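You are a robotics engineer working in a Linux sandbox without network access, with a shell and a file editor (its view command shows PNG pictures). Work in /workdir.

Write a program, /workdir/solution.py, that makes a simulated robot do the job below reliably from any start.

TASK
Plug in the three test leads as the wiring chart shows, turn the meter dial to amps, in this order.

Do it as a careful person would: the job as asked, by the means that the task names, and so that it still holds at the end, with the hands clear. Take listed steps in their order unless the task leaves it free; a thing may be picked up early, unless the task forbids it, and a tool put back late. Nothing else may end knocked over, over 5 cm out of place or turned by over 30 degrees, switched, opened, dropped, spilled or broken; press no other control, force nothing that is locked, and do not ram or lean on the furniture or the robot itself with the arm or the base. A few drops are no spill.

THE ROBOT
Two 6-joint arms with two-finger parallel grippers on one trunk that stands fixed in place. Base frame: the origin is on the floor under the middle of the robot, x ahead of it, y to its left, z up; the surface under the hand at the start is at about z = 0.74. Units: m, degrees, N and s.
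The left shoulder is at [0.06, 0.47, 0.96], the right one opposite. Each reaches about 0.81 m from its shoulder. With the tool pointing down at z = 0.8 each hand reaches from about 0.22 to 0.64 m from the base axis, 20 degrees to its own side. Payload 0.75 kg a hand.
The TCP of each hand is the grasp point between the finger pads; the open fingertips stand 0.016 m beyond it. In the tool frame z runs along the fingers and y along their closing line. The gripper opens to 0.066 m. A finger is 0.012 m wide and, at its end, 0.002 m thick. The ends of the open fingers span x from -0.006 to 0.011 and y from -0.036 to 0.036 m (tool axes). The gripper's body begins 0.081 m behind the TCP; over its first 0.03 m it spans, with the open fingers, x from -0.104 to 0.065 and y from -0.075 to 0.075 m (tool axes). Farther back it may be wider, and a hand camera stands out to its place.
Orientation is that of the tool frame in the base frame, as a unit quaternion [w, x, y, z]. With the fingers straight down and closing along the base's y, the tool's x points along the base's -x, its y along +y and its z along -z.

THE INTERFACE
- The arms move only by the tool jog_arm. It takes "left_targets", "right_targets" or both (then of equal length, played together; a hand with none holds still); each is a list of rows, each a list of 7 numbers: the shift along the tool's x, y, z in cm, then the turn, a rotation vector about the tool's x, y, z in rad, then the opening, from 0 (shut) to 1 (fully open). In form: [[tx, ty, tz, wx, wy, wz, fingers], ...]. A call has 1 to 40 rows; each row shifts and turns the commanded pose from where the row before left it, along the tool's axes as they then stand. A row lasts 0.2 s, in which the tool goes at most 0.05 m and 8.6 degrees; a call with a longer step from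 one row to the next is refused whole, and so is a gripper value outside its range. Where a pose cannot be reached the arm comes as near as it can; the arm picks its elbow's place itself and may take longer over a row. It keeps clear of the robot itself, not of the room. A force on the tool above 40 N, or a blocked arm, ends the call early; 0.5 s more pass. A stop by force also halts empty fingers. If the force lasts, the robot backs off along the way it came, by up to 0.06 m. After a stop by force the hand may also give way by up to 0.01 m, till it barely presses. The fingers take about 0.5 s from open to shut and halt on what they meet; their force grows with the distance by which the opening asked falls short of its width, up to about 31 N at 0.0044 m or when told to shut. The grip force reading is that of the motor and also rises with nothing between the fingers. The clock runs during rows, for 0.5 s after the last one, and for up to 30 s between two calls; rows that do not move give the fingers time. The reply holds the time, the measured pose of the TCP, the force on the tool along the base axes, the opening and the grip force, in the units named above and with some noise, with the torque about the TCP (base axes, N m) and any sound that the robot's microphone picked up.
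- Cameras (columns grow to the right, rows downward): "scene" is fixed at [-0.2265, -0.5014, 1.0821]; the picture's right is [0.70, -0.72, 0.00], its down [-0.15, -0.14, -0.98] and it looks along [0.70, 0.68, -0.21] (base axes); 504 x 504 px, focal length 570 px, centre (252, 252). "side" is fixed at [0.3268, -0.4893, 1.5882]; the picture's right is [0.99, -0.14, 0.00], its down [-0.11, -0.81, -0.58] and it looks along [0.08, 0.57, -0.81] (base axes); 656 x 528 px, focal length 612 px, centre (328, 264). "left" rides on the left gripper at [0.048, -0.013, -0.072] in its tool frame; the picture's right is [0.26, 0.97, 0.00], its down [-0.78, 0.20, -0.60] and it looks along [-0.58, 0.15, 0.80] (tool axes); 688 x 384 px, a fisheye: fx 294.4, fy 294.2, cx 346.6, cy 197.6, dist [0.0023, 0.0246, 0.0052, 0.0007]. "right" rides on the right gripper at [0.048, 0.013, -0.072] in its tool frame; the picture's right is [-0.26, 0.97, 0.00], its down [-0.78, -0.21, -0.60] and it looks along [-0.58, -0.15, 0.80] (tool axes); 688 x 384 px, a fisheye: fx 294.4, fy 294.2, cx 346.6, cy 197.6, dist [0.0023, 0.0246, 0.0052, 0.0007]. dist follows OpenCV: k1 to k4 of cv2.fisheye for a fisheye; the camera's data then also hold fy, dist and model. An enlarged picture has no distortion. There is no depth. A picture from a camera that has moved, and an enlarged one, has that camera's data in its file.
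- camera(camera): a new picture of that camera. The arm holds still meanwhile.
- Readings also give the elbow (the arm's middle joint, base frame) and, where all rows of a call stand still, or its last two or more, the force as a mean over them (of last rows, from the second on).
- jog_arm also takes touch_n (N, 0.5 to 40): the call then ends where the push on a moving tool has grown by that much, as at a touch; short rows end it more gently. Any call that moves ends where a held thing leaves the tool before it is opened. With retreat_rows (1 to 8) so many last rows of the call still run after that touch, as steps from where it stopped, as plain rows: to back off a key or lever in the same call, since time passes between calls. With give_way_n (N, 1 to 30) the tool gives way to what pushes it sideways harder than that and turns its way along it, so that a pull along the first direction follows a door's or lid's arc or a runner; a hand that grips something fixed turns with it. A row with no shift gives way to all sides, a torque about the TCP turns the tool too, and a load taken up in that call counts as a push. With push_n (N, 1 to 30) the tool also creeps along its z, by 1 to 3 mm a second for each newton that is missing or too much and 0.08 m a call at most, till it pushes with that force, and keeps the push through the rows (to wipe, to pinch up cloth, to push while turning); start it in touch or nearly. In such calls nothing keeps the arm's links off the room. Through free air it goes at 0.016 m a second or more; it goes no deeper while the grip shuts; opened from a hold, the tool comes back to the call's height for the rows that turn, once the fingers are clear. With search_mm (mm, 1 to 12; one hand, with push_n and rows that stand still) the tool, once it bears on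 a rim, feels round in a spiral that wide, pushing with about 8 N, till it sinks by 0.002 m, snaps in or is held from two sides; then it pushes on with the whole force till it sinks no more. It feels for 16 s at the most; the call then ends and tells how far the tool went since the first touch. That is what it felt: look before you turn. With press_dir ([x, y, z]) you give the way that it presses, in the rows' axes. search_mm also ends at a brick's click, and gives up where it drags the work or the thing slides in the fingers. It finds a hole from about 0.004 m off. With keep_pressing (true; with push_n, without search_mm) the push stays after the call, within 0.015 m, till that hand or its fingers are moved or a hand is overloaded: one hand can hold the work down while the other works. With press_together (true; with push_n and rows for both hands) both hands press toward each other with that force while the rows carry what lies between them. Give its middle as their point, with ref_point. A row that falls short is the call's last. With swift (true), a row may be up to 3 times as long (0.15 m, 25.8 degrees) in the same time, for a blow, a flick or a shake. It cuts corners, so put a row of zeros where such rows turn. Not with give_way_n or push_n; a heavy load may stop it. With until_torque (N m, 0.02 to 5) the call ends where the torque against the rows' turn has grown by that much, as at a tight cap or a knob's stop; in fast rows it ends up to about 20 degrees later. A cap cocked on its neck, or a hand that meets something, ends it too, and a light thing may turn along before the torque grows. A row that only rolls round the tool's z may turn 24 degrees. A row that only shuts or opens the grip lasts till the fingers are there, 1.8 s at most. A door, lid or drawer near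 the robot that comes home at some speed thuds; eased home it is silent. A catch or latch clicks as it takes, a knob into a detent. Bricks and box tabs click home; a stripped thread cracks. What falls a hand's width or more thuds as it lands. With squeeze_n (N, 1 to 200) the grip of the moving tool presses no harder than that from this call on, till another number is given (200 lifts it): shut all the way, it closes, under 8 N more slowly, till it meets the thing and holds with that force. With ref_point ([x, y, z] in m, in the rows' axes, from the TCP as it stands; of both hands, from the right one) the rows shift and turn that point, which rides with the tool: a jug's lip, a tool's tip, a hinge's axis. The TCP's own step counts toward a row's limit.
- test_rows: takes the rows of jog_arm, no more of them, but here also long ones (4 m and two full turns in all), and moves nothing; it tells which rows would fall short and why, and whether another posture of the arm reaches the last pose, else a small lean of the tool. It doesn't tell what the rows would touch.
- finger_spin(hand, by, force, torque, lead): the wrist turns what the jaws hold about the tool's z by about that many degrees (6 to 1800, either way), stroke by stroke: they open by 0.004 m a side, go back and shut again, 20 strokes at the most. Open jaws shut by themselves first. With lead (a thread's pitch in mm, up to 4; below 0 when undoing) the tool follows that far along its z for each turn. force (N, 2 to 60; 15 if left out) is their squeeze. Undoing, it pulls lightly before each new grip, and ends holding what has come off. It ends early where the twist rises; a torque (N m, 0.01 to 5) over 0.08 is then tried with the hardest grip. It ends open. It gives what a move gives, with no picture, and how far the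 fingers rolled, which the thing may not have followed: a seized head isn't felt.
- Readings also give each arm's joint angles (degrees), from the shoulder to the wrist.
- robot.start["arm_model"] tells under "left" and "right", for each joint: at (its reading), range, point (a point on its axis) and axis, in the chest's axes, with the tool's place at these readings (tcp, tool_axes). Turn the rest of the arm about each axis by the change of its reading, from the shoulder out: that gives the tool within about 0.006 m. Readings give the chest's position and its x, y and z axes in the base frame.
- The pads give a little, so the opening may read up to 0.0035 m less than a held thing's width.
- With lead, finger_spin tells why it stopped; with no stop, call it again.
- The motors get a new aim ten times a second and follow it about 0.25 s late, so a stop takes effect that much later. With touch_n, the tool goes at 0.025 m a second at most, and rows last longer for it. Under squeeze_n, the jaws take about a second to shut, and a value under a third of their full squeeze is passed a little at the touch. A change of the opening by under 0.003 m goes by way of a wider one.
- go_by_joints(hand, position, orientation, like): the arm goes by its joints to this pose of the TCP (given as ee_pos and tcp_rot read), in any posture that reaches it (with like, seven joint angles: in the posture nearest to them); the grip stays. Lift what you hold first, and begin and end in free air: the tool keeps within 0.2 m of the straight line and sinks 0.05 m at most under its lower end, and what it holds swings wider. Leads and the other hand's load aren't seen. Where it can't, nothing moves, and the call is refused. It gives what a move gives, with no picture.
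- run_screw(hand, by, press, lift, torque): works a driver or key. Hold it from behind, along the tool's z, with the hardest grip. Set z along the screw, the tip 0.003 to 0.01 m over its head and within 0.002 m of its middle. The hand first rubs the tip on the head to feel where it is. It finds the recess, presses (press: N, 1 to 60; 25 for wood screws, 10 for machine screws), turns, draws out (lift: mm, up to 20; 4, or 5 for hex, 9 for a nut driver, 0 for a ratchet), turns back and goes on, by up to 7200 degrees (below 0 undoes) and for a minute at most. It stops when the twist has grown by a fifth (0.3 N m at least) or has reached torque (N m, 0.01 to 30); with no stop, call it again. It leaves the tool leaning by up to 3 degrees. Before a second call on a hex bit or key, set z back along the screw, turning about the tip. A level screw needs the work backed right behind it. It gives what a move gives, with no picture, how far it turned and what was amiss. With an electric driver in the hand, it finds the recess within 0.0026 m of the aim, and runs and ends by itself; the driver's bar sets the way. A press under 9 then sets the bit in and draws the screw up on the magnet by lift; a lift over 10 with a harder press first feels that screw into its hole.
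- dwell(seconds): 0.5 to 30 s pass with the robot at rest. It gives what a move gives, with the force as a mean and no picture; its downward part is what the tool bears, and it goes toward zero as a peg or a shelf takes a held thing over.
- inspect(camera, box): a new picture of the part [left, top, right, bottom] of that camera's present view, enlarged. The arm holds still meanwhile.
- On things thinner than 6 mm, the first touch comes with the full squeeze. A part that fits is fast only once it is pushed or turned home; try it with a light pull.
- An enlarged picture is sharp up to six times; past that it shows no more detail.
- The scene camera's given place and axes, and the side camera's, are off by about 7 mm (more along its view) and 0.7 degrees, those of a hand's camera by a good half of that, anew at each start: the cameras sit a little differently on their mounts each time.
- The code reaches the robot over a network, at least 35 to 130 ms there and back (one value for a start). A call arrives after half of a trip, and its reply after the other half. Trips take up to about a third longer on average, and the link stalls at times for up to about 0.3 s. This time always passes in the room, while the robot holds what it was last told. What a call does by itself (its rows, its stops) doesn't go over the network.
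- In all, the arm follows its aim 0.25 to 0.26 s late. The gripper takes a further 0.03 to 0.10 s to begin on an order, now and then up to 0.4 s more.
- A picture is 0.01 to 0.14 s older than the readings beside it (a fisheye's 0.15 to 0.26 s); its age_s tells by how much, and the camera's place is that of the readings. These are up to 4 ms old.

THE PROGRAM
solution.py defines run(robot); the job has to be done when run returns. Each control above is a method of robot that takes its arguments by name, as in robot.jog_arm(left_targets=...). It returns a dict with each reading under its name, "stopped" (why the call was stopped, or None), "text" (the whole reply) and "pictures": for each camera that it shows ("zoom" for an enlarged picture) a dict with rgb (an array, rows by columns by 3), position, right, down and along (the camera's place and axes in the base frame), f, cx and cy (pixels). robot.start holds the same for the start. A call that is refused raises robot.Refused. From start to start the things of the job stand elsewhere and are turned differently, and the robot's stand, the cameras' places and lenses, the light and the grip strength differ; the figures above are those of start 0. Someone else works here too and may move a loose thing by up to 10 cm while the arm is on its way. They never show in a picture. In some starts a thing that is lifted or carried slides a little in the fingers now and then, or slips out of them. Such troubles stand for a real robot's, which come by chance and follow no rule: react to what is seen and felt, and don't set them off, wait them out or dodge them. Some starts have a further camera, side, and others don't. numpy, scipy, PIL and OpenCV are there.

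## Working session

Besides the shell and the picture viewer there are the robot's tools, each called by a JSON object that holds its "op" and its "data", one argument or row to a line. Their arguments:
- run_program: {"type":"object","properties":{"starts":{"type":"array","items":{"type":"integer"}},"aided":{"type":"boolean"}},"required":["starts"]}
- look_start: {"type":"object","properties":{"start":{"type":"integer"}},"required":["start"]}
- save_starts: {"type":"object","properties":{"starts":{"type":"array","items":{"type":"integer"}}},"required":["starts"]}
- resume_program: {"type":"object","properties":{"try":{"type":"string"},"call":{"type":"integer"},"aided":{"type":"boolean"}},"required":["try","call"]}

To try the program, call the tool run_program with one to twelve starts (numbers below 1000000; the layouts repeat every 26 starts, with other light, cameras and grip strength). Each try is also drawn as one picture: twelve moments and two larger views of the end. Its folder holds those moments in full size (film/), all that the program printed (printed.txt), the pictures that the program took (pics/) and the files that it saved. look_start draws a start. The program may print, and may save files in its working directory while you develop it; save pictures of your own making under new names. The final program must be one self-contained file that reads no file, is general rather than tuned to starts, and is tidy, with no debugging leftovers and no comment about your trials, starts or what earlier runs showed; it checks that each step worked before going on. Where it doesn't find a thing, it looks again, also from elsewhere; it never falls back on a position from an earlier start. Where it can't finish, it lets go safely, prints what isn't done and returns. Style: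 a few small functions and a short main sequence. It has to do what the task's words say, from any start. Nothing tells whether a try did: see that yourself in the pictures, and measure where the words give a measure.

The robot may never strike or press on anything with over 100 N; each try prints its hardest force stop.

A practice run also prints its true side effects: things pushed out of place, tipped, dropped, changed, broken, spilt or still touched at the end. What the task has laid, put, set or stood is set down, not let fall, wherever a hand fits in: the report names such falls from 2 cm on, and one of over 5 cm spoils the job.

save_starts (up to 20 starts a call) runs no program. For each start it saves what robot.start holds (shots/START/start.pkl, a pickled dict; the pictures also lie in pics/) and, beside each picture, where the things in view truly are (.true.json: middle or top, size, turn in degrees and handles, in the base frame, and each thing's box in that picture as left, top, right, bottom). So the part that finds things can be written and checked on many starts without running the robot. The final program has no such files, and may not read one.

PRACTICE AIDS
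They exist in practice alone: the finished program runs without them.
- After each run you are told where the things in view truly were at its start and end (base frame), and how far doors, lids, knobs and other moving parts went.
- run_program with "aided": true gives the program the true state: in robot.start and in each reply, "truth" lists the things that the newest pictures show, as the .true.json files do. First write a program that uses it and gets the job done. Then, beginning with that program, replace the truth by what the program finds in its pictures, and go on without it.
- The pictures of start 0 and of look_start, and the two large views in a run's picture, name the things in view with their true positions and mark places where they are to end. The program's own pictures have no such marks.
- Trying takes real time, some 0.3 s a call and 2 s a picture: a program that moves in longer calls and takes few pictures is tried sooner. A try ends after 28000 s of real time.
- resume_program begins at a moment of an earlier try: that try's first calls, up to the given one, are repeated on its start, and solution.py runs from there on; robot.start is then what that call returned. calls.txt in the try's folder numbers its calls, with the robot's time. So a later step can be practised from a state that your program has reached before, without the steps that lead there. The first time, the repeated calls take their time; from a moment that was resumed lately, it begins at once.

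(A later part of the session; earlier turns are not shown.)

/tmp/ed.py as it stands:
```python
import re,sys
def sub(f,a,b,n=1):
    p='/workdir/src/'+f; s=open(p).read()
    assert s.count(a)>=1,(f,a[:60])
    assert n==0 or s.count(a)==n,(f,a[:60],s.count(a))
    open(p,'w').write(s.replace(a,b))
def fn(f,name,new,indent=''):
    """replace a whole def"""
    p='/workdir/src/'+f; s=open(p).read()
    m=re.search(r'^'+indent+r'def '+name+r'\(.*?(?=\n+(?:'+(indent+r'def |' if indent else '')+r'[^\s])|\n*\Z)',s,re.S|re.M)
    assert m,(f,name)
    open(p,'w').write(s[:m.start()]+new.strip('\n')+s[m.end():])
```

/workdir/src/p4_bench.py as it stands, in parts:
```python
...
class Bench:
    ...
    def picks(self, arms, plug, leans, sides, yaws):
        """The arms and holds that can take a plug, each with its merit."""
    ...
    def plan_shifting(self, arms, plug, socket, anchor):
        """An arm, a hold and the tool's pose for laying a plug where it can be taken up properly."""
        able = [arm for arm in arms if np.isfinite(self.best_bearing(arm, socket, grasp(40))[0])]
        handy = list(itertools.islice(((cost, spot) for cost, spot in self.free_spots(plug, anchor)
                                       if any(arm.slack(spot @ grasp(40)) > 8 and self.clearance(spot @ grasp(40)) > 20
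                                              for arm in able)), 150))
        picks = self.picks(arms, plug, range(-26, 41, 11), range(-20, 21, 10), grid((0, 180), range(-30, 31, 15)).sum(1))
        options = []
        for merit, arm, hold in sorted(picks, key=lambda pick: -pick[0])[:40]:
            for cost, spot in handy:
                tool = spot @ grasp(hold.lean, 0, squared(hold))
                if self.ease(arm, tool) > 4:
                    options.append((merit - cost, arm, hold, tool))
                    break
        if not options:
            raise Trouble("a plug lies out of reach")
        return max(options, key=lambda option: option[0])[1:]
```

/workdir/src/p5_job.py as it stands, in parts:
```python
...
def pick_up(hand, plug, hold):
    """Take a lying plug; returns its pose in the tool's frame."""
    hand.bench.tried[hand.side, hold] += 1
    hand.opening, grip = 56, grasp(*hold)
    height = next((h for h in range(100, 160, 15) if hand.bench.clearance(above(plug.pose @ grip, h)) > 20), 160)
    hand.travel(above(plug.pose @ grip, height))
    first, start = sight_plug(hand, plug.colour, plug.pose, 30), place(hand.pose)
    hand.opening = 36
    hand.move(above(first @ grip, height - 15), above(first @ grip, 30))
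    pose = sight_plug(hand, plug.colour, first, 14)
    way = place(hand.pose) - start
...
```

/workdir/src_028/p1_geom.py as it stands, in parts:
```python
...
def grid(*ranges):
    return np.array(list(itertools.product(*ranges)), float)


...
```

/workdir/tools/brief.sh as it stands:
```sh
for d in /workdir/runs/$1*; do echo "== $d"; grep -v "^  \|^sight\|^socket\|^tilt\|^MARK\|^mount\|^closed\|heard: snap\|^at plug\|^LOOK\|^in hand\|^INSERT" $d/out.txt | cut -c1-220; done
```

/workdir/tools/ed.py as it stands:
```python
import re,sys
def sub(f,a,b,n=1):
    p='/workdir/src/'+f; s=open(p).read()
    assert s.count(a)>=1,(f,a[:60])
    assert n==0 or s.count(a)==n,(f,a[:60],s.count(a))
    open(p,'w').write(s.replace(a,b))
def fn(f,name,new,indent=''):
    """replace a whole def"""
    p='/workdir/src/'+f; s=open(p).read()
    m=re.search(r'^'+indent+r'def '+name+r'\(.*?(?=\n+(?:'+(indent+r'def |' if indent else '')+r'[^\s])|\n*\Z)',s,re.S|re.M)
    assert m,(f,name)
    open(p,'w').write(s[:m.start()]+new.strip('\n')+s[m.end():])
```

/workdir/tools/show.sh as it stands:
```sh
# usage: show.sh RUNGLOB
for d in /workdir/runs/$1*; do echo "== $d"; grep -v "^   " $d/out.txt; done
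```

```bash
cd /workdir; sh tools/show.sh 029 | grep "^==\|^PICK\|^SHIFT\|^at plug\|^width\|^in hand\|down" | cut -c1-150; tail -n 12 runs/029_start0/out.txt
```

```text
== /workdir/runs/029_start0
PICK black (470 286 743|73) left for ('supply', '-') [ 40.   0. -24.]
  down [-1.6  0.3  0.1] [-2  1  2] s [ 3 -1 -1] F [ 6 -6  8]
at plug [-0.2  0.1 -1.2] strain [-1.1 -0.6 -2.5]
width 10.9
in hand 0.48 [-0.2 -0.1 -0. ] [ 0. -0.  0.] tip 0.6 [ 0.3 -0.1 -0. ]
== /workdir/runs/029_start1
PICK black (432 -110 740|-86) left for ('jig', '-') [40.  0. 12.]
  down [-1.4 -0.9  1. ] [ 0 -1 -1] s [ 6  3 -1] F [ 7  3 -2]
at plug [-2.1  1.3 -0.7] strain [-1.2  3.2 -5.6]
width 11.0
in hand 0.42 [-2.9 -0.5 -0. ] [-0.  -0.  -0.1] tip 0.29 [ 0.3  0.2 -0. ]
== /workdir/runs/029_start2
PICK black (303 187 739|109) left for ('supply', '-') [40.  0.  0.]
  down [-2.2 -0.1 -0.4] [0 0 1] s [1 1 0] F [  6 -11   6]
at plug [-1.5 -2.  -1.9] strain [-0.1  1.2 -1.2]
width 10.9
in hand 0.41 [-2.7 -0.1 -0. ] [ 0. -0. -0.] tip 0.43 [ 0.1 -0.1  0. ]
== /workdir/runs/029_start3
PICK black (497 152 740|78) left for ('supply', '-') [ 40. -14. -24.]
  down [-5.  -0.5  1.3] [-1  0  1] s [2 2 0] F [  9 -12  10]
at plug [ 0.8  1.8 -4.6] strain [-0.3  1.7 -2.2]
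width 10.8
in hand 0.42 [-1.5  0.  -0. ] [0.  0.  0.1] tip 0.35 [ 1.3 -0.7  0. ]
== /workdir/runs/029_start4
PICK black (426 235 741|89) left for ('supply', '-') [40.  0.  0.]
  down [-1.   0.7  0.3] [ 0 -1  0] s [0 1 0] F [ 6  1 -2]
at plug [-0.6  0.2 -0.4] strain [-0.2  1.  -0.3]
width 10.9
in hand 0.52 [-1.1 -0.2 -0. ] [0.  0.  0.1] tip 0.33 [ 0.7 -1.1  0. ]
== /workdir/runs/029_start5
PICK black (424 73 740|94) left for ('supply', '-') [ 26. -14. -24.]
  down [-4.7  0.1 -0.5] [ 1 -1  0] s [ 4  2 -2] F [12  6  0]
at plug [-0.5 -0.2 -5. ] strain [-1.5  1.5 -3.6]
width 11.1
in hand 0.4 [-0.4 -0.4  0. ] [-0.   0.   0.1] tip 0.25 [0.6 0.  0. ]
   lag [-0.01, -1.5, 0.63, -0.31, 0.23, 0.33] way [1, -1, 1, 1, 1, -1] miss [-1.5  0.2 -2.6]
width 10.9
   #23 pic
in hand 0.48 [-0.2 -0.1 -0. ] [ 0. -0.  0.] tip 0.6 [ 0.3 -0.1 -0. ]
   #24 l4 t=50.2 rt=68 p=[465.7 276.7 841.1] q=[ 43  34  94 -45  69 -63] F=[-1.4  3.1 -7.1] w=10.9
   lag [-0.06, -1.53, -0.61, 0.07, 0.36, -0.05] way [1, -1, -1, 1, 1, -1] miss [-0.5  1.1 -1. ]
MARK 24 t 50.2
CRASH ump((SPY[0].n, dict(bench.__dict__, plugs=[tuple(p) for p in bench.plugs]), {h.side: {k: (tuple(v[0]), v[1]) if k == 'load' and v else v for k, v in h.__dict__.items() if k not in ('robot', 'bench', 'other')} for h in (hand, hand.other)}, hand.side, extra), open(f'state{SPY[0].n}.pkl', 'wb'))
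    ~~~~~~~~~~~^^^^^^^^^^^^^^^^^^^^^^^^^^^^^^^^^^^^^^^^^^^^^^^^^^^^^^^^^^^^^^^^^^^^^^^^^^^^^^^^^^^^^^^^^^^^^^^^^^^^^^^^^^^^^^^^^^^^^^^^^^^^^^^^^^^^^^^^^^^^^^^^^^^^^^^^^^^^^^^^^^^^^^^^^^^^^^^^^^^^^^^^^^^^^^^^^^^^^^^^^^^^^^^^^^^^^^^^^^^^^^^^^^^^^^^^^^^^^^^^^^^^^^^^^^^^^^^^^^^^^^^^^^^^^^^^^^^^^^^^^^^^^^^^^^
_pickle.PicklingError: Can't pickle <class '<run_path>.Hold'>: import of module '<run_path>' failed

END t 50.2 rt 68
```

```bash
cd /workdir && cat > /tmp/e3.py <<'E'
from ed import *
sub('p5_job.py','tried[hand.side, hold]','tried[hand.side, tuple(hold)]')
sub('p4_bench.py','''        picks = self.picks(arms, plug, range(-26, 41, 11), range(-20, 21, 10), grid((0, 180), range(-30, 31, 15)).sum(1))
''','''        picks = [*self.picks(arms, plug, range(-26, 41, 11), range(-20, 21, 10), range(-30, 31, 15)),
                 *self.picks(arms, plug, range(-26, 20, 11), range(-20, 21, 10), range(150, 211, 15))]
''')
E
python3 /tmp/e3.py; sh tools/build.sh
```

```text
(no output)
```

{"op": "run_program", "data": {
  "starts": [0,1,2,3,4,5],
  "aided": true
}}

```text
start 0: the program ran to its end; ended at 800 s after 609 calls; force stops 0; side effects: red plug b is still touched; picture: runs/030_start0/film.png
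truly, at the start (base frame, m): red test lead middle [0.312, 0.105, 0.743]; red banana plug middle [0.323, 0.367, 0.746], turned -87.0 degrees; red banana plug middle [0.301, -0.157, 0.746], turned -109.0 degrees; yellow test lead middle [0.389, 0.172, 0.743]; yellow banana plug middle [0.388, 0.369, 0.746], turned -72.0 degrees; yellow banana plug middle [0.391, -0.025, 0.746], turned -103.0 degrees; black test lead middle [0.432, 0.073, 0.743]; black banana plug middle [0.468, 0.288, 0.746], turned 102.0 degrees; black banana plug middle [0.367, -0.134, 0.746], turned 59.0 degrees; meter dial middle [0.58, -0.086, 0.782], turned to 0.0 degrees (shut 0.0, open 135.0); bench supply middle [0.59, 0.278, 0.81], turned -96.0 degrees; test jig middle [0.567, 0.085, 0.759], turned -103.0 degrees; teal microscope camera middle [0.353, 0.448, 0.759], turned -84.0 degrees; orange multimeter middle [0.591, -0.089, 0.758], turned -102.0 degrees; rubber eye cup middle [0.422, 0.472, 0.747], turned -90.0 degrees; eyepiece middle [0.488, 0.472, 0.764], turned -90.0 degrees
truly, at the end (base frame, m): red test lead middle [0.465, 0.106, 0.789]; red banana plug middle [0.485, 0.259, 0.782], turned 81.0 degrees; red banana plug middle [0.532, -0.049, 0.813], turned 149.0 degrees; yellow test lead middle [0.539, -0.001, 0.89]; yellow banana plug middle [0.522, 0.075, 0.781], turned -13.0 degrees; yellow banana plug middle [0.525, -0.074, 0.789], turned -104.0 degrees; black test lead middle [0.485, 0.218, 0.779]; black banana plug middle [0.49, 0.318, 0.782], turned 83.0 degrees; black banana plug middle [0.531, 0.114, 0.781], turned 167.0 degrees; meter dial middle [0.58, -0.086, 0.782], turned to -0.0 degrees (shut 0.0, open 135.0); orange multimeter middle [0.592, -0.088,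 0.758], turned -102.0 degrees; test jig middle [0.567, 0.085, 0.759], turned -103.0 degrees; wiring chart middle [0.825, 0.083, 0.873], turned -89.0 degrees; bench supply middle [0.59, 0.278, 0.81], turned -96.0 degrees
truly, parts that move: meter dial turns from 0 (shut) to 135 (open) degrees: 0 at the start, 0 to 0 on the way, -0 at the end
Trying again: the plug didn't go into jig -
Trying again: the plug didn't go into jig -
Trying again: the plug didn't go into jig -

start 1: the program ran to its end; ended at 422 s after 301 calls; force stops 0; side effects: none; picture: runs/030_start1/film.png
truly, at the start (base frame, m): red test lead middle [0.248, 0.059, 0.743]; red banana plug middle [0.25, 0.321, 0.746], turned -85.0 degrees; red banana plug middle [0.246, -0.203, 0.746], turned -107.0 degrees; yellow test lead middle [0.341, -0.027, 0.743]; yellow banana plug middle [0.333, 0.169, 0.746], turned -70.0 degrees; yellow banana plug middle [0.349, -0.225, 0.746], turned -101.0 degrees; black test lead middle [0.396, 0.108, 0.743]; black banana plug middle [0.365, 0.323, 0.746], turned -68.0 degrees; black banana plug middle [0.429, -0.106, 0.746], turned -104.0 degrees; meter dial middle [0.556, -0.094, 0.782], turned to 0.0 degrees (shut 0.0, open 135.0); orange multimeter middle [0.568, -0.092, 0.758], turned -80.0 degrees; bench supply middle [0.543, 0.259, 0.81], turned -76.0 degrees; test jig middle [0.551, 0.047, 0.759], turned -96.0 degrees; teal microscope camera middle [0.303, 0.398, 0.759], turned -84.0 degrees
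truly, at the end (base frame, m): red test lead middle [0.435, 0.058, 0.783]; red banana plug middle [0.449, 0.205, 0.782], turned -45.0 degrees; red banana plug middle [0.502, -0.074, 0.789], turned 160.0 degrees; yellow test lead middle [0.521, -0.04, 0.892]; yellow banana plug middle [0.507, 0.031, 0.781], turned -6.0 degrees; yellow banana plug middle [0.506, -0.1, 0.789], turned -171.0 degrees; black test lead middle [0.437, 0.155, 0.778]; black banana plug middle [0.435, 0.263, 0.782], turned -133.0 degrees; black banana plug middle [0.511, 0.071, 0.781], turned 173.0 degrees; meter dial middle [0.562, -0.092, 0.782], turned to 135.0 degrees (shut 0.0, open 135.0); teal microscope camera middle [0.303, 0.398, 0.759], turned -84.0 degrees; red column knob middle [0.303, 0.467, 0.748], turned -90.0 degrees; rubber eye cup middle [0.372, 0.422, 0.747], turned -90.0 degrees; short spacer middle [0.303, 0.535, 0.751], turned -97.0 degrees; rubber eye cup middle [0.372, 0.492, 0.747], turned -90.0 degrees; eyepiece middle [0.438, 0.422, 0.764], turned -90.0 degrees
truly, parts that move: meter dial turns from 0 (shut) to 135 (open) degrees: 0 at the start, 0 to 135 on the way, 135 at the end
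All three leads are plugged in, and the dial points at amps.

start 2: the program ran to its end; ended at 801 s after 383 calls; force stops 1, the hardest at 49 N; side effects: meter tipped; meter on the floor; test jig was pushed out of place; picture: runs/030_start2/film.png
truly, at the start (base frame, m): red test lead middle [0.229, 0.015, 0.743]; red banana plug middle [0.223, 0.277, 0.746], turned -83.0 degrees; red banana plug middle [0.234, -0.247, 0.746], turned -105.0 degrees; yellow test lead middle [0.37, 0.144, 0.743]; yellow banana plug middle [0.383, 0.34, 0.746], turned -75.0 degrees; yellow banana plug middle [0.359, -0.053, 0.746], turned -155.0 degrees; black test lead middle [0.368, -0.02, 0.743]; black banana plug middle [0.294, 0.185, 0.746], turned -153.0 degrees; black banana plug middle [0.423, -0.23, 0.746], turned 24.0 degrees; meter dial middle [0.521, -0.107, 0.782], turned to 0.0 degrees (shut 0.0, open 135.0); teal microscope camera middle [0.303, 0.398, 0.759], turned -84.0 degrees; rubber eye cup middle [0.372, 0.422, 0.747], turned -90.0 degrees; eyepiece middle [0.438, 0.422, 0.764], turned -90.0 degrees; test jig middle [0.597, 0.026, 0.759], turned -77.0 degrees; bench supply middle [0.656, 0.252, 0.81], turned -63.0 degrees; orange multimeter middle [0.533, -0.107, 0.758], turned -91.0 degrees
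truly, at the end (base frame, m): red test lead middle [0.229, 0.015, 0.743]; red banana plug middle [0.223, 0.277, 0.746], turned -83.0 degrees; red banana plug middle [0.234, -0.247, 0.746], turned -105.0 degrees; yellow test lead middle [0.406, -0.274, 0.735]; yellow banana plug middle [0.435, -0.164, 0.782], turned -60.0 degrees; yellow banana plug middle [0.395, -0.323, 0.561], turned -178.0 degrees; black test lead middle [0.454, 0.038, 0.794]; black banana plug middle [0.55, 0.232, 0.782], turned -57.0 degrees; black banana plug middle [0.415, -0.129, 0.781], turned -146.0 degrees; meter dial middle [0.643, -0.63, 0.011], turned to 0.2 degrees (shut 0.0, open 135.0); teal microscope camera middle [0.303, 0.398, 0.759], turned -84.0 degrees; eyepiece middle [0.438, 0.422, 0.764], turned -90.0 degrees; rubber eye cup middle [0.372, 0.422, 0.747], turned -90.0 degrees; red column knob middle [0.303, 0.467, 0.748], turned -90.0 degrees; eyepiece middle [0.438, 0.492, 0.764], turned -90.0 degrees; rubber eye cup middle [0.372, 0.492, 0.747], turned -90.0 degrees
truly, parts that move: meter dial turns from 0 (shut) to 135 (open) degrees: 0 at the start, 0 to 0.2 on the way, 0.2 at the end
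Trying again: the meter isn't where it was seen
Trying again: a device wasn't found

start 3: the program ran to its end; ended at 437 s after 314 calls; force stops 0; side effects: none; picture: runs/030_start3/film.png
truly, at the start (base frame, m): red test lead middle [0.244, -0.041, 0.743]; red banana plug middle [0.256, 0.221, 0.746], turned -87.0 degrees; red banana plug middle [0.231, -0.303, 0.746], turned -109.0 degrees; yellow test lead middle [0.382, -0.087, 0.743]; yellow banana plug middle [0.421, 0.106, 0.746], turned -84.0 degrees; yellow banana plug middle [0.344, -0.28, 0.746], turned -114.0 degrees; black test lead middle [0.48, -0.059, 0.756]; black banana plug middle [0.494, 0.155, 0.746], turned -30.0 degrees; black banana plug middle [0.438, -0.275, 0.746], turned 136.0 degrees; meter dial middle [0.56, -0.136, 0.782], turned to 0.0 degrees (shut 0.0, open 135.0); orange multimeter middle [0.572, -0.134, 0.758], turned -82.0 degrees; test jig middle [0.529, 0.021, 0.759], turned -68.0 degrees; teal microscope camera middle [0.303, 0.348, 0.759], turned -84.0 degrees
truly, at the end (base frame, m): red test lead middle [0.444, 0.027, 0.781]; red banana plug middle [0.512, 0.163, 0.782], turned -55.0 degrees; red banana plug middle [0.499, -0.118, 0.789], turned 158.0 degrees; yellow test lead middle [0.551, -0.077, 0.866]; yellow banana plug middle [0.498, -0.013, 0.781], turned 22.0 degrees; yellow banana plug middle [0.502, -0.144, 0.789], turned -173.0 degrees; black test lead middle [0.472, 0.073, 0.804]; black banana plug middle [0.512, 0.223, 0.782], turned 87.0 degrees; black banana plug middle [0.483, 0.024, 0.781], turned -154.0 degrees; meter dial middle [0.557, -0.138, 0.782], turned to 135.0 degrees (shut 0.0, open 135.0); teal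 microscope camera middle [0.303, 0.348, 0.759], turned -84.0 degrees; red column knob middle [0.303, 0.417, 0.748], turned -90.0 degrees; short spacer middle [0.303, 0.486, 0.751], turned -97.0 degrees; rubber eye cup middle [0.372, 0.372, 0.747], turned -90.0 degrees; rubber eye cup middle [0.372, 0.442, 0.747], turned -90.0 degrees; long spacer middle [0.303, 0.556, 0.76], turned -85.0 degrees
truly, parts that move: meter dial turns from 0 (shut) to 135 (open) degrees: 0 at the start, 0 to 135 on the way, 135 at the end
All three leads are plugged in, and the dial points at amps.

start 4: the program ran to its end; ended at 398 s after 280 calls; force stops 0; side effects: none; picture: runs/030_start4/film.png
truly, at the start (base frame, m): red test lead middle [0.227, 0.076, 0.743]; red banana plug middle [0.222, 0.337, 0.746], turned -84.0 degrees; red banana plug middle [0.231, -0.186, 0.746], turned -105.0 degrees; yellow test lead middle [0.279, -0.031, 0.743]; yellow banana plug middle [0.289, 0.166, 0.746], turned -75.0 degrees; yellow banana plug middle [0.27, -0.228, 0.746], turned -106.0 degrees; black test lead middle [0.417, 0.02, 0.743]; black banana plug middle [0.423, 0.237, 0.746], turned -78.0 degrees; black banana plug middle [0.412, -0.197, 0.746], turned -114.0 degrees; meter dial middle [0.535, -0.154, 0.782], turned to 0.0 degrees (shut 0.0, open 135.0); test jig middle [0.54, 0.066, 0.759], turned -75.0 degrees; teal microscope camera middle [0.303, 0.398, 0.759], turned -84.0 degrees; orange multimeter middle [0.547, -0.158, 0.758], turned -112.0 degrees; bench supply middle [0.681, 0.248, 0.81], turned -75.0 degrees; eyepiece middle [0.438, 0.422, 0.764], turned -90.0 degrees; rubber eye cup middle [0.372, 0.422, 0.747], turned -90.0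 degrees
truly, at the end (base frame, m): red test lead middle [0.5, 0.038, 0.789]; red banana plug middle [0.589, 0.192, 0.782], turned 61.0 degrees; red banana plug middle [0.495, -0.107, 0.789], turned 137.0 degrees; yellow test lead middle [0.533, -0.069, 0.858]; yellow banana plug middle [0.504, 0.036, 0.781], turned 25.0 degrees; yellow banana plug middle [0.485, -0.131, 0.789], turned 69.0 degrees; black test lead middle [0.491, 0.164, 0.781]; black banana plug middle [0.572, 0.249, 0.782], turned 28.0 degrees; black banana plug middle [0.494, 0.075, 0.781], turned -164.0 degrees; meter dial middle [0.536, -0.153, 0.782], turned to 135.0 degrees (shut 0.0, open 135.0); teal microscope camera middle [0.303, 0.398, 0.759], turned -84.0 degrees; red column knob middle [0.303, 0.467, 0.748], turned -90.0 degrees; rubber eye cup middle [0.372, 0.422, 0.747], turned -90.0 degrees; short spacer middle [0.303, 0.536, 0.751], turned -97.0 degrees; rubber eye cup middle [0.372, 0.492, 0.747], turned -90.0 degrees; eyepiece middle [0.438, 0.422, 0.764], turned -90.0 degrees
truly, parts that move: meter dial turns from 0 (shut) to 135 (open) degrees: 0 at the start, 0 to 135 on the way, 135 at the end
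All three leads are plugged in, and the dial points at amps.

start 5: the program ran to its end; ended at 672 s after 469 calls; force stops 0; side effects: none; picture: runs/030_start5/film.png
truly, at the start (base frame, m): red test lead middle [0.305, 0.002, 0.743]; red banana plug middle [0.305, 0.263, 0.746], turned -85.0 degrees; red banana plug middle [0.304, -0.261, 0.746], turned -106.0 degrees; yellow test lead middle [0.475, -0.123, 0.743]; yellow banana plug middle [0.474, 0.075, 0.746], turned 19.0 degrees; yellow banana plug middle [0.493, -0.318, 0.746], turned 150.0 degrees; black test lead middle [0.439, -0.135, 0.743]; black banana plug middle [0.425, 0.082, 0.746], turned -73.0 degrees; black banana plug middle [0.454, -0.351, 0.746], turned -108.0 degrees; meter dial middle [0.557, -0.192, 0.782], turned to 0.0 degrees (shut 0.0, open 135.0); orange multimeter middle [0.569, -0.192, 0.758], turned -90.0 degrees; teal microscope camera middle [0.353, 0.298, 0.759], turned -84.0 degrees; bench supply middle [0.619, 0.101, 0.81], turned -116.0 degrees; rubber eye cup middle [0.422, 0.322, 0.747], turned -90.0 degrees; eyepiece middle [0.488, 0.322, 0.764], turned -90.0 degrees
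truly, at the end (base frame, m): red test lead middle [0.435, 0.003, 0.787]; red banana plug middle [0.513, 0.119, 0.782], turned -116.0 degrees; red banana plug middle [0.495, -0.169, 0.789], turned 151.0 degrees; yellow test lead middle [0.585, -0.15, 0.807]; yellow banana plug middle [0.589, -0.073, 0.781], turned 6.0 degrees; yellow banana plug middle [0.496, -0.195, 0.789], turned 168.0 degrees; black test lead middle [0.535, 0.092, 0.812]; black banana plug middle [0.539, 0.173, 0.782], turned -116.0 degrees; black banana plug middle [0.587, -0.033, 0.781], turned 14.0 degrees; meter dial middle [0.552, -0.195, 0.782], turned to 135.0 degrees (shut 0.0, open 135.0); short spacer middle [0.353, 0.435, 0.751], turned -97.0 degrees; red column knob middle [0.353, 0.367, 0.748], turned -90.0 degrees; teal microscope camera middle [0.353, 0.298, 0.759], turned -84.0 degrees; long spacer middle [0.353, 0.505, 0.76], turned -85.0 degrees; camera adapter middle [0.422, 0.472, 0.761], turned -90.0 degrees; rubber eye cup middle [0.422, 0.392, 0.747], turned -90.0 degrees
truly, parts that move: meter dial turns from 0 (shut) to 135 (open) degrees: 0 at the start, 0 to 135 on the way, 135 at the end
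Trying again: the plug didn't go into jig -
All three leads are plugged in, and the dial points at amps.
```

```bash
cd /workdir; sh tools/brief.sh 030_start2 | head -30; sh tools/show.sh 030_start2 | grep -n -A12 "PICK yellow.*COM\|SHIFT yellow" | cut -c1-160 | head -60
```

```text
== /workdir/runs/030_start2
PICK black (303 187 739|109) left for ('supply', '-') [40.  0.  0.]
width 10.9
RESULT ('supply', '-') True pin at [16.   0.6  0.3] [ 0.1 -0.4  0.8]
PICK black (427 -172 736|-90) right for ('jig', '-') [40.  7. 24.]
width 10.9
RESULT ('jig', '-') True pin at [15.3  0.3  1.2] [ 0.4 -0.7  0. ]
PICK yellow (390 347 746|88) left for ('jig', '+') [40.  0.  0.]
width 10.9
touch [-1.5  0.1 -3.4] [-0.  -0.4 -6. ]
PICK yellow (382 -76 750|179) right for ('meter', 'COM') [ 26.   0. -24.]
width 10.9
touch [ 0.8 -1.5 -1.4] [ 0.  -1.9  1.7]
touch [ 0.1 -1.7  0.6] [ 0.  -1.8  0.8]
touch [ 0.1 -2.  -2.3] [ 0. -2. -2.]
TROUBLE #222 the meter isn't where it was seen
EVENT #227 stopped in row 1 (right hand): the force on the tool passed its limit at 49 N (the readings are from after the stop); the commanded pose is now the measured one []
EVENT #232  ['heard: pop, thud, thud, thud']
TROUBLE #318 a device wasn't found
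CRASH  line 1011, in persist
RuntimeError: too long

END t 801.2 rt 1069
121:PICK yellow (382 -76 750|179) right for ('meter', 'COM') [ 26.   0. -24.]
122-sight yellow 0.76 (366 -68 736|-178) [ 15.1  -8.  -14.4] [0.1 0.3 1.4]
123-sight yellow 0.78 (364 -61 736|-178) [ 2.3 -7.6 -0. ] [-0.   0.3  0.6]
124-tilt [ 5.   1.6 -0.7]
125-  step [-7.6 -1.8 -1. ] [ 0  1 -1] s [0 2 1] F [ 5 14 12]
126-  step [-3.8  2.1  1.5] [0 0 0] s [ 0 -2 -1] F [ 4 15 15]
127-  step [-2.3  1.3  1.5] [ 0  0 -1] s [ 2 -3 -3] F [ 5 10  9]
128-  step [-2.3  1.3  1.7] [-1  0  0] s [ 6 -5 -5] F [ 8 14 13]
129-  down [-2.2  1.4  1.8] [-1  0  0] s [ 2 -3 -2] F [ 7 16 16]
130-sight yellow 0.72 (366 -58 738|-178) [-3.5  1.2  0.4] [-0.2  0.2 -0.3]
131-at plug [-1.6  2.6 -1.9] strain [-1.8 -2.8 -2. ]
132-width 10.9
133-in hand 0.56 [-2.1  0.1 -0. ] [-0.  -0.   0.2] tip 0.27 [-0.2 -0.3 -0. ]
```

View /workdir/runs/030_start2/film.png

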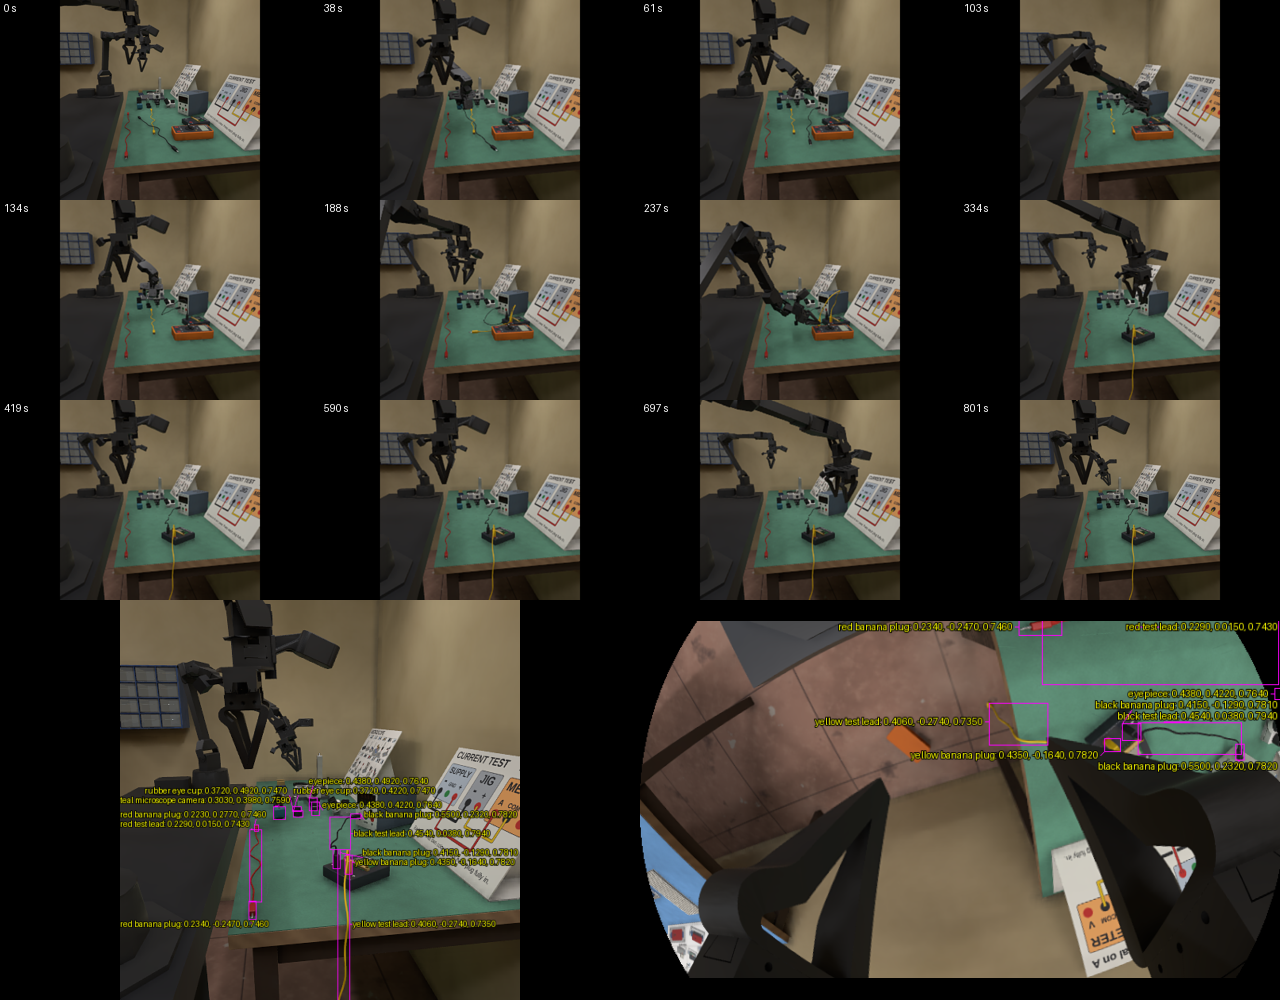

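```bash
cd /workdir && sh tools/show.sh 030_start2 | sed -n '134,200p' | cut -c1-110; grep "#22[3-9] \|#23[0-3] " runs/030_start2/out.txt | cut -c1-140
```

```text
MARK 153 t 207.9
INSERT ('meter', 'COM') right bearing [  9. -90.]
in hand 0.23 [-0.   0.4 -0. ] [-0.  0. -0.] tip 0.2 [ 2.2 -3.3 -0. ]
socket 0.66 moved [-11.2 -19.4  -2.6] tilt [1.5 3.1 0. ]
socket 0.67 moved [0.4 1.8 1. ] tilt [ 1.6  3.6 -0. ]
  step [-4.3  0.1  0.2] [ 0 -1  0] s [-2  0  0] F [ 4 -9 -7]
  step [-1.6  0.5  0.3] [ 0 -2  0] s [0 0 0] F [ 5 -9 -7]
  step [0.5 0.4 0.3] [ 0 -2  1] s [ 0 -1 -1] F [  6 -10  -7]
  step [ 1.1 -0.4 -0.4] [ 1 -2  0] s [2 0 0] F [  8 -13 -11]
  step [ 1.2 -0.7 -0.6] [ 1 -1  0] s [4 0 0] F [ 12 -10 -11]
  push 3 [ 0.7 -1.8 -1.5] [ 1 -1  0] s [6 2 2] F [ 9 -1 -5]
  push 5 [ 0.7 -2.1 -1.6] [0 0 0] s [8 4 3] F [10 -1 -5]
  push 7 [ 0.5 -2.1 -1.6] [0 0 0] s [12  5  4] F [13 -2 -5]
  push 9 [ 0.5 -2.1 -1.6] [0 0 0] s [15  6  5] F [12 -4 -3]
socket 0.6 moved [-0.  -0.7 -0.2] tilt [ 1.5  3.4 -0. ]
touch [ 0.8 -1.5 -1.4] [ 0.  -1.9  1.7]
  slide [-0.  -2.   1.8] [0 0 0] s [ 3  3 -1] F [ 8 -4 -9]
  slide [ 0.  -2.   1.7] [0 0 0] s [ 4  5 -3] F [  8  -8 -12]
  slide [ 0.3 -1.6  0.8] [0 0 0] s [ 4  6 -4] F [  9  -6 -13]
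  slide [ 0.2 -1.5  0.6] [0 0 0] s [ 4  8 -4] F [ 10  -5 -12]
  push 3 [ 0.2 -1.2  0.4] [0 0 0] s [5 1 1] F [11 -8 -9]
  push 5 [ 0.2 -1.3  0.4] [0 0 0] s [8 2 2] F [10 -6 -7]
  push 7 [ 0.1 -1.5  0.4] [0 0 0] s [12  3  3] F [13 -8 -9]
  push 9 [ 0.1 -1.5  0.4] [0 0 0] s [15  5  5] F [13 -4 -8]
socket 0.61 moved [0.2 0.1 0.1] tilt [1.6 3.3 0. ]
touch [ 0.1 -1.7  0.6] [ 0.  -1.8  0.8]
  slide [ 0.  -1.8  0.6] [0 0 0] s [ 3  2 -2] F [ 10 -11 -13]
  slide [-0.1 -1.9  0.5] [1 0 0] s [ 4  4 -4] F [ 10  -9 -15]
  slide [-0.1 -1.5 -0.9] [1 0 0] s [ 4  6 -5] F [ 10  -8 -15]
  slide [-0.  -1.6 -2. ] [0 0 0] s [ 5  7 -5] F [ 10  -7 -13]
  push 3 [-0.  -1.5 -2.3] [0 0 0] s [5 1 2] F [10 -9 -9]
  push 5 [-0.  -1.5 -2.4] [0 0 0] s [8 2 3] F [10 -6 -6]
  push 7 [-0.1 -1.4 -2.5] [0 0 0] s [12  3  4] F [13 -8 -8]
  push 9 [-0.2 -1.6 -2.5] [0 0 0] s [15  5  5] F [14 -5 -7]
socket 0.62 moved [-0.2  0.2 -0. ] tilt [ 1.6  3.5 -0. ]
touch [ 0.1 -2.  -2.3] [ 0. -2. -2.]
  slide [ 0.9 -1.1 -0.4] [ 1 -1  0] s [2 2 1] F [ 5 -7 -2]
  slide [ 0.8 -0.1  1.1] [2 0 1] s [3 2 2] F [ 6 -7 -2]
  slide [0.8 0.1 1.2] [1 0 1] s [4 2 3] F [ 5 -4 -1]
  slide [0.7 0.3 1.3] [2 0 1] s [4 1 4] F [ 6 -7 -2]
  push 3 [ 3.2 -1.1  0.5] [0 0 0] s [3 3 2] F [2 6 3]
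  push 5 [ 4.5 -1.   0.6] [0 0 0] s [7 4 3] F [4 5 2]
  push 7 [ 5.6 -1.   0.4] [0 0 0] s [10  5  4] F [ 9  0 -2]
  push 9 [ 8.1 -1.2  1. ] [0 0 0] s [12  6  5] F [8 1 2]
  push 11 [ 8.4 -1.3  0.7] [0 0 0] s [17  7  6] F [13 -1 -1]
  push 13 [ 8.5 -1.3  0.6] [0 0 0] s [21  9  7] F [16 -2 -3]
  push 15 [ 9.5 -0.2  0.6] [ 0 -2  1] s [23  8  9] F [16 -5 -4]
  push 17 [ 9.3 -1.7  0.8] [ 0  0 -2] s [27 11 10] F [20  0 -2]
  push 19 [ 9.7 -2.1  1.3] [-1  2  0] s [29 14  9] F [20 -3 -1]
  push 21 [11.3 -0.5  0.8] [-1  1  3] s [32 14 11] F [23 -5 -4]
  push 23 [14.1 -0.2  1.2] [-1 -2  1] s [33 13 13] F [22  3 -3]
EVENT #206  ['heard: snap']
socket 0.42 moved [ 0.3  0.3 -0.5] tilt [1.7 3.3 0. ]
  push 3 [15.8 -2.2  2.6] [0 0 0] s [5 2 2] F [ 7 -2 -4]
  push 5 [16.3 -2.   2.7] [0 0 0] s [8 3 2] F [10 -8 -5]
  push 7 [16.8 -1.9  2.7] [0 0 0] s [11  5  3] F [12 -7 -4]
  push 9 [16.9 -2.1  2.5] [0 0 0] s [14  6  5] F [15 -8 -6]
  push 11 [16.8 -2.   2.4] [0 0 0] s [18  7  6] F [14 -1 -3]
  push 13 [16.8 -1.9  2.3] [0 0 0] s [21  8  7] F [17 -3 -4]
  push 15 [17.3 -0.7  2.2] [ 0 -2  1] s [23  7  9] F [19 -8 -6]
  push 17 [17.3 -2.5  1.7] [ 0  0 -2] s [26 10 10] F [19  2  0]
  push 19 [16.7 -2.5  1.5] [-1  2  0] s [30 13 10] F [20 -4  1]
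  push 21 [17.2 -0.7  1. ] [0 1 3] s [33 13 12] F [23 -7 -4]
  push 23 [17.9 -0.5  1.2] [ 0 -2  1] s [35 12 15] F [23  3  0]
TROUBLE #222 the meter isn't where it was seen
EVENT #227 stopped in row 1 (right hand): the force on the tool passed its limit at 49 N (the readings are fro
LOOK left [591.  225.8] {'supply': '(581 216 740|-61)'} []
   #223 r1 t=268.3 rt=437 p=[466.7 -91.6 806.4] q=[ 59  45  97 -99  52 136] F=[-4.1 -1.9  0.4] w=10.9
   #224 r5 t=270.0 rt=441 p=[440.3 -92.5 843.6] q=[ 62  38 102 -93  52 132] F=[  7.8  12.  -15. ] w=10.9
   #225 r0 t=270.9 rt=443 p=[437.7 -94.  836.7] q=[ 62  39 102 -93  52 131] F=[-1.9  1.   1.1] w=10.9
   #226 r26 t=276.8 rt=459 p=[369.7 -61.3 791.3] q=[44 53 61 24 80 58] F=[ -7.1 -10.7  34.2] w=11.2
   #227 r1 t=277.9 rt=462 p=[370.4 -60.8 785.3] q=[44 54 61 24 79 58] F=[4.6 3.7 4.9] w=11.2
EVENT #227 stopped in row 1 (right hand): the force on the tool passed its limit at 49 N (the readings are from after the stop); the command
   #228 r30 t=284.6 rt=482 p=[ 261.4 -396.8 1052.5] q=[ 19 -29 119   1  88  18] F=[15.3 11.5 -6.5] w=10.9
   #229 l14 t=288.1 rt=489 p=[474.7 239.8 974.3] q=[30 17 84 -2 69 13] F=[2.1 0.  4.7] w=65.8
   #230 pic
   #231 l14 t=295.0 rt=503 p=[ 257.4  398.8 1048.5] q=[ 20 -28 119   0  90  20] F=[ 7.1 -3.5  2.3] w=65.8
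   #232 r18 t=299.3 rt=511 p=[ 428.8 -127.2  972.9] q=[44 24 74 -4 73 19] F=[3.2 2.1 5.4] w=65.8
EVENT #232  ['heard: pop, thud, thud, thud']
   #233 pic
```

```bash
cd /workdir && sh tools/brief.sh 030_start[01345] | grep -v "^width 1[01]" | cut -c1-130
```

```text
== /workdir/runs/030_start0
PICK black (470 286 742|73) left for ('supply', '-') [ 40.   0. -24.]
RESULT ('supply', '-') True pin at [15.7 -0.1 -1.4] [ 0.5 -1.3  0.4]
PICK black (412 -45 737|-78) left for ('jig', '-') [40.  0.  0.]
touch [-1.4  1.7 -4.7] [ 0.   1.2 -7.5]
touch [ 0.1  0.6 -5.8] [ 0.   0.7 -5.5]
touch [ 0.3  0.  -3.6] [ 0.   0.1 -3. ]
touch [ 0.6  0.6 -1.5] [ 0.   0.8 -0.3]
touch [-0.   1.4 -1.3] [ 0.   1.4 -1.3]
RESULT ('jig', '-') False pin at [0.5 0.4 0.4] [ 0.4 -0.3 -0.4]
TROUBLE #139 the plug didn't go into jig -
PICK black (418 -39 735|-104) left for ('jig', '-') [40.  0. 12.]
touch [-1.8  0.1 -3.6] [ 0.  -0.5 -6.9]
touch [ 0.5 -0.1 -6.7] [ 0.   0.1 -5.7]
touch [ 1.2  0.2 -5. ] [ 0.   0.7 -2.6]
touch [ 2.   0.9 -0.6] [0.  1.6 3.1]
touch [1.8 2.2 0.2] [0.  2.8 3.5]
RESULT ('jig', '-') False pin at [ 4.9 -1.9 -9.6] [-0.3 -0.1  0.1]
TROUBLE #241 the plug didn't go into jig -
PICK black (417 -35 738|-103) left for ('jig', '-') [40.  0. 24.]
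touch [-0.2  0.6 -4.2] [-0.   0.5 -4.5]
touch [ 0.3  0.2 -5.8] [ 0.   0.3 -5.3]
touch [ 0.2  0.4 -6. ] [ 0.   0.5 -5.6]
touch [ 0.7  0.8 -5.3] [ 0.   1.1 -4.1]
touch [ 0.4  1.7 -5. ] [ 0.   1.8 -4.3]
RESULT ('jig', '-') False pin at [ 1.8 -0.3 -6. ] [-0.2  0.5  0.2]
TROUBLE #349 the plug didn't go into jig -
PICK black (423 -32 740|-100) left for ('jig', '-') [40.  0.  0.]
RESULT ('jig', '-') True pin at [17.6 -1.4 -0.8] [-0.2  0.   0.1]
PICK yellow (391 367 746|87) left for ('jig', '+') [40.  0.  0.]
touch [-3.8  2.2 -3.3] [ -0.    0.9 -10.3]
RESULT ('jig', '+') True pin at [12.2 -1.1 -0. ] [-0.5  0.1 -1.2]
PICK yellow (376 -3 754|173) right for ('meter', 'COM') [ 26.  -7. -24.]
touch [ 0.7 -0.9 -0.1] [ 0.  -1.2  1.9]
touch [ 0.2 -1.3  0.6] [ 0.  -1.4  1.2]
touch [ 0.2 -1.  -1. ] [ 0.  -1.1 -0.2]
RESULT ('meter', 'COM') True pin at [16.   1.  -0.9] [-0.5 -0.4  0.4]
PICK red (326 365 746|84) left for ('supply', '+') [40.  0.  0.]
RESULT ('supply', '+') True pin at [15.5 -0.   0.8] [-0.7 -1.   0.6]
PICK red (309 -134 748|-92) left for ('meter', 'A') [40.  0.  0.]
CRASH ne = push_in(hand, pin, socket, bearing)
RuntimeError: too long

END t 800.1 rt 1183
== /workdir/runs/030_start1
PICK black (431 -110 742|-86) left for ('jig', '-') [40.  0. 12.]
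RESULT ('jig', '-') True pin at [16.3 -0.7 -1. ] [ 0.4  0.2 -0.6]
PICK black (361 307 741|118) left for ('supply', '-') [ 40. -14. -24.]
touch [-1.2 -1.4 -1.1] [ 0.  -1.8 -3.4]
RESULT ('supply', '-') True pin at [15.1 -0.3  5.3] [ 0.2 -0.6 -0.6]
PICK yellow (327 144 749|95) left for ('jig', '+') [ 40.   0. -12.]
RESULT ('jig', '+') True pin at [16.4  0.7 -1.4] [ 0.8  1.  -0.5]
PICK yellow (344 -195 748|-138) right for ('meter', 'COM') [40.  0. 24.]
RESULT ('meter', 'COM') True pin at [17.8 -0.2 -1.4] [ 0.3 -0.7 -0.5]
PICK red (245 311 744|90) left for ('supply', '+') [40.  7. 24.]
RESULT ('supply', '+') True pin at [17.3 -0.2 -1.9] [ 0.3 -1.1  0.4]
PICK red (238 -169 743|-101) right for ('meter', 'A') [ 40.   0. -24.]
RESULT ('meter', 'A') True pin at [17.5  0.  -1.1] [-0.4 -0.2  0.1]
dial 0.47 moved [-23.5   4.4  13.1] [-2.1  4.4  0.8] angle 7.717116731868484e-15
at dial [-2.3 -1.2 -1.7] [ 0.9 -1.2 -1.3] [0.2, 0.14, -0.97]
EVENT #280 stopped in row 15 (right hand): the held thing left the tool; the commanded pose is now the measured one ['heard: click
turned [3.  3.9 0.4] [ -0.3  -0.1 -79.1] 9.9 [13.5  9.7  1.7]
dial 0.59 moved [-2.7  4.7 -1.8] [ 0.5 -0.5 -0.2] angle 54.00000000000001
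dial 0.58 moved [-7.3 -3.2  2.3] [-1.4  4.  -0.2] angle 54.0
at dial [-0.5 -1.3 -0.5] [ 0.8  2.7 -1.2] [0.22, 0.14, -0.97]
EVENT #295  ['heard: click, click']
turned [-3.4 -2.1 -2.3] [ 0.2 -0.7  5.4] 13.0 [12.9  7.6 -0.4]
dial 0.57 moved [-0.2  0.9  1.7] [-0.4 -0.1 -1.7] angle 138.0
ALL DONE
END t 421.9 rt 673
== /workdir/runs/030_start3
PICK black (498 152 739|78) left for ('supply', '-') [ 40. -14. -24.]
touch [ 0.5 -0.4  0.4] [ 0.  -0.3  1.2]
RESULT ('supply', '-') True pin at [15.   0.4  0.2] [ 0.5 -0.4  0.7]
PICK black (430 -158 737|-69) right for ('jig', '-') [40.  0. 12.]
RESULT ('jig', '-') True pin at [16.9 -0.1 -1. ] [-0.4 -0.7  0.7]
PICK yellow (422 99 746|77) right for ('jig', '+') [ 40.   0. -12.]
RESULT ('jig', '+') True pin at [18.3  0.6  0. ] [-0.3 -0.9  0.8]
PICK yellow (343 -262 746|-128) right for ('meter', 'COM') [40.  0. 12.]
RESULT ('meter', 'COM') True pin at [17.4  0.4 -1.4] [-0.2 -0.5 -0.2]
PICK red (223 -306 749|-90) right for ('meter', 'A') [ 40. -14. -24.]
touch [-1.8 -0.8 -0.4] [ 0.  -0.4 -3.3]
RESULT ('meter', 'A') True pin at [13.5  0.1  5.3] [ 0.5 -0.5  0.8]
PICK red (258 186 747|90) left for ('supply', '+') [40.  0. 24.]
RESULT ('supply', '+') True pin at [16.4 -0.5  0. ] [-0.3 -0.3  0.2]
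dial 0.55 moved [-11.9 -10.3  -0.9] [-2.3  1.5  2.7] angle 6.596410741855574e-15
at dial [-0.9  2.1 -0.1] [ 3.4 -1.2 -2.1] [0.12, 0.07, -0.99]
EVENT #293 stopped in row 10 (right hand): the held thing left the tool; the commanded pose is now the measured one []
turned [ 2.7  1.8 -0.5] [  -0.     0.4 -100.6] 10.8 [-14.7  -9.2  -0.5]
dial 0.55 moved [-0.3 -1.6  1.1] [ 0.1  0.  -0.1] angle 33.00000000000002
dial 0.56 moved [-2.6 -3.8  0.8] [-2.3  1.6 -0.1] angle 36.000000000000014
at dial [-0.2 -0.7 -1. ] [-0.3 -0.1 -0.9] [0.11, 0.05, -0.99]
EVENT #308  ['heard: click, click, click']
turned [-1.   0.6 -0.1] [-0.1 -0.1  5.3] 11.700000000000001 [-5.  -1.6  0.3]
dial 0.58 moved [1.  0.2 0.1] [ 0.1  0.1 -2.6] angle 135.0
ALL DONE
END t 437.3 rt 754
== /workdir/runs/030_start4
PICK black (426 234 741|89) left for ('supply', '-') [40.  0.  0.]
RESULT ('supply', '-') True pin at [17.2  0.8 -3. ] [-0.5 -0.5  1.7]
PICK black (417 -127 740|-98) left for ('jig', '-') [40.  0. 24.]
RESULT ('jig', '-') True pin at [15.8  0.3  0.2] [-0.1 -0.7  0.7]
PICK yellow (292 158 744|89) right for ('jig', '+') [40.  0.  0.]
touch [ 0.2 -0.4 -4.5] [ 0.  -0.4 -4.1]
RESULT ('jig', '+') True pin at [16.2  1.  -0.2] [-0.  -0.4  0. ]
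PICK yellow (298 -184 752|-141) right for ('meter', 'COM') [40.  0.  0.]
RESULT ('meter', 'COM') True pin at [16.4 -0.2 -0.4] [-0.6  0.3  0.5]
PICK red (227 332 744|92) left for ('supply', '+') [40. 14. 24.]
RESULT ('supply', '+') True pin at [17.6  0.   0.6] [-0.1 -0.6  1.4]
PICK red (237 -149 743|-105) right for ('meter', 'A') [ 40.   0. -24.]
RESULT ('meter', 'A') True pin at [15.9 -0.7  0.6] [-0.1 -0.4  0.4]
dial 0.57 moved [-0.6  4.6  0.2] [ 1.   2.  -1.6] angle 4.35487526306391e-15
at dial [0.  1.2 0.9] [-1.1 -2.4 -3.6] [-0.01, 0.0, -1.0]
EVENT #274  ['heard: click, click, click']
turned [ 1.   0.2 -1.5] [-0.3  0.   5.4] 11.1 [-5.4 -3.3 -2.4]
dial 0.58 moved [-1.6  0.3  0.7] [-0.   0.2 -0.5] angle 132.0
ALL DONE
END t 397.6 rt 607
== /workdir/runs/030_start5
PICK black (424 73 738|94) left for ('supply', '-') [ 26. -14. -24.]
touch [ 1.1 -1.4  0.3] [ 0.  -1.1  3.6]
PICK black (499 -97 742|-83) right for ('jig', '-') [26. 14. 24.]
touch [-2.5 -1.2 -4.2] [  0.   -0.4 -12.1]
touch [ 1.4 -1.2 -8.3] [ 0.  -1.6 -4.3]
touch [ 0.4 -1.7 -4.7] [ 0.  -1.8 -3.6]
touch [ 0.6 -1.6 -3.1] [ 0.  -1.8 -1.4]
touch [ 1.   1.3 -2.3] [0.  0.9 0.8]
RESULT ('jig', '-') False pin at [ 1.1 -2.2 -4. ] [-0.4  0.1  0.2]
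TROUBLE #144 the plug didn't go into jig -
PICK black (491 -93 740|-62) right for ('jig', '-') [40. 14. 24.]
touch [-3.   0.7 -3.7] [-0.   1.3 -8.8]
touch [ 0.7  0.4 -6.6] [ 0.   0.2 -5.3]
RESULT ('jig', '-') True pin at [18.8 -1.   3.3] [ 0.2 -0.4  1.3]
PICK yellow (467 68 748|93) right for ('jig', '+') [ 40.   0. -24.]
RESULT ('jig', '+') True pin at [16.9 -0.8  0.5] [-0.  -0.6 -0.4]
PICK yellow (483 -282 747|-79) right for ('meter', 'COM') [ 26.   0. -24.]
touch [ 1.9 -2.7 -3.1] [ 0.  -3.4  2.3]
touch [ 0.3 -3.7 -0.3] [ 0.  -3.9  0.6]
touch [ 1.  -3.9 -3.5] [ 0.  -4.3 -0.6]
PICK red (319 -260 747|-87) right for ('meter', 'A') [40.  0.  0.]
RESULT ('meter', 'A') True pin at [15.9 -0.4  0.7] [-0.2  0.2  0.2]
PICK red (294 224 752|116) left for ('supply', '+') [40.  0.  0.]
RESULT ('supply', '+') True pin at [18.   0.1  1.1] [-1.1 -1.  -0.2]
dial 0.57 moved [18.1 -0.2 -5.6] [ 2.1 -1.1 -2.4] angle -2.9999999999999853
at dial [-0.3  0.9  2.4] [-2.9 -0.1 -2.4] [0.0, -0.01, -1.0]
EVENT #448  ['heard: click, click, click']
turned [1.1 0.3 2.8] [-0.5  0.   5.6] 11.299999999999999 [20.2 11.8  2. ]
dial 0.45 moved [ 1.6 -5.1 -0.2] [-0.6 -0.   0.8] angle 108.0
dial 0.49 moved [ 2.4  2.4 -0.8] [ 1.5 -1.1 -0.2] angle 108.0
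at dial [-1. -0. -1.] [ 0.7  1.7 -2.3] [-0.01, -0.02, -1.0]
EVENT #463  ['heard: click']
turned [2.3 0.2 1.2] [-0.3  0.3  5.8] 11.2 [12.1  6.9  0.3]
dial 0.51 moved [ 1.  -0.7  0.3] [ 0.1  0.1 -0.2] angle 138.00000000000003
ALL DONE
END t 671.6 rt 999
```

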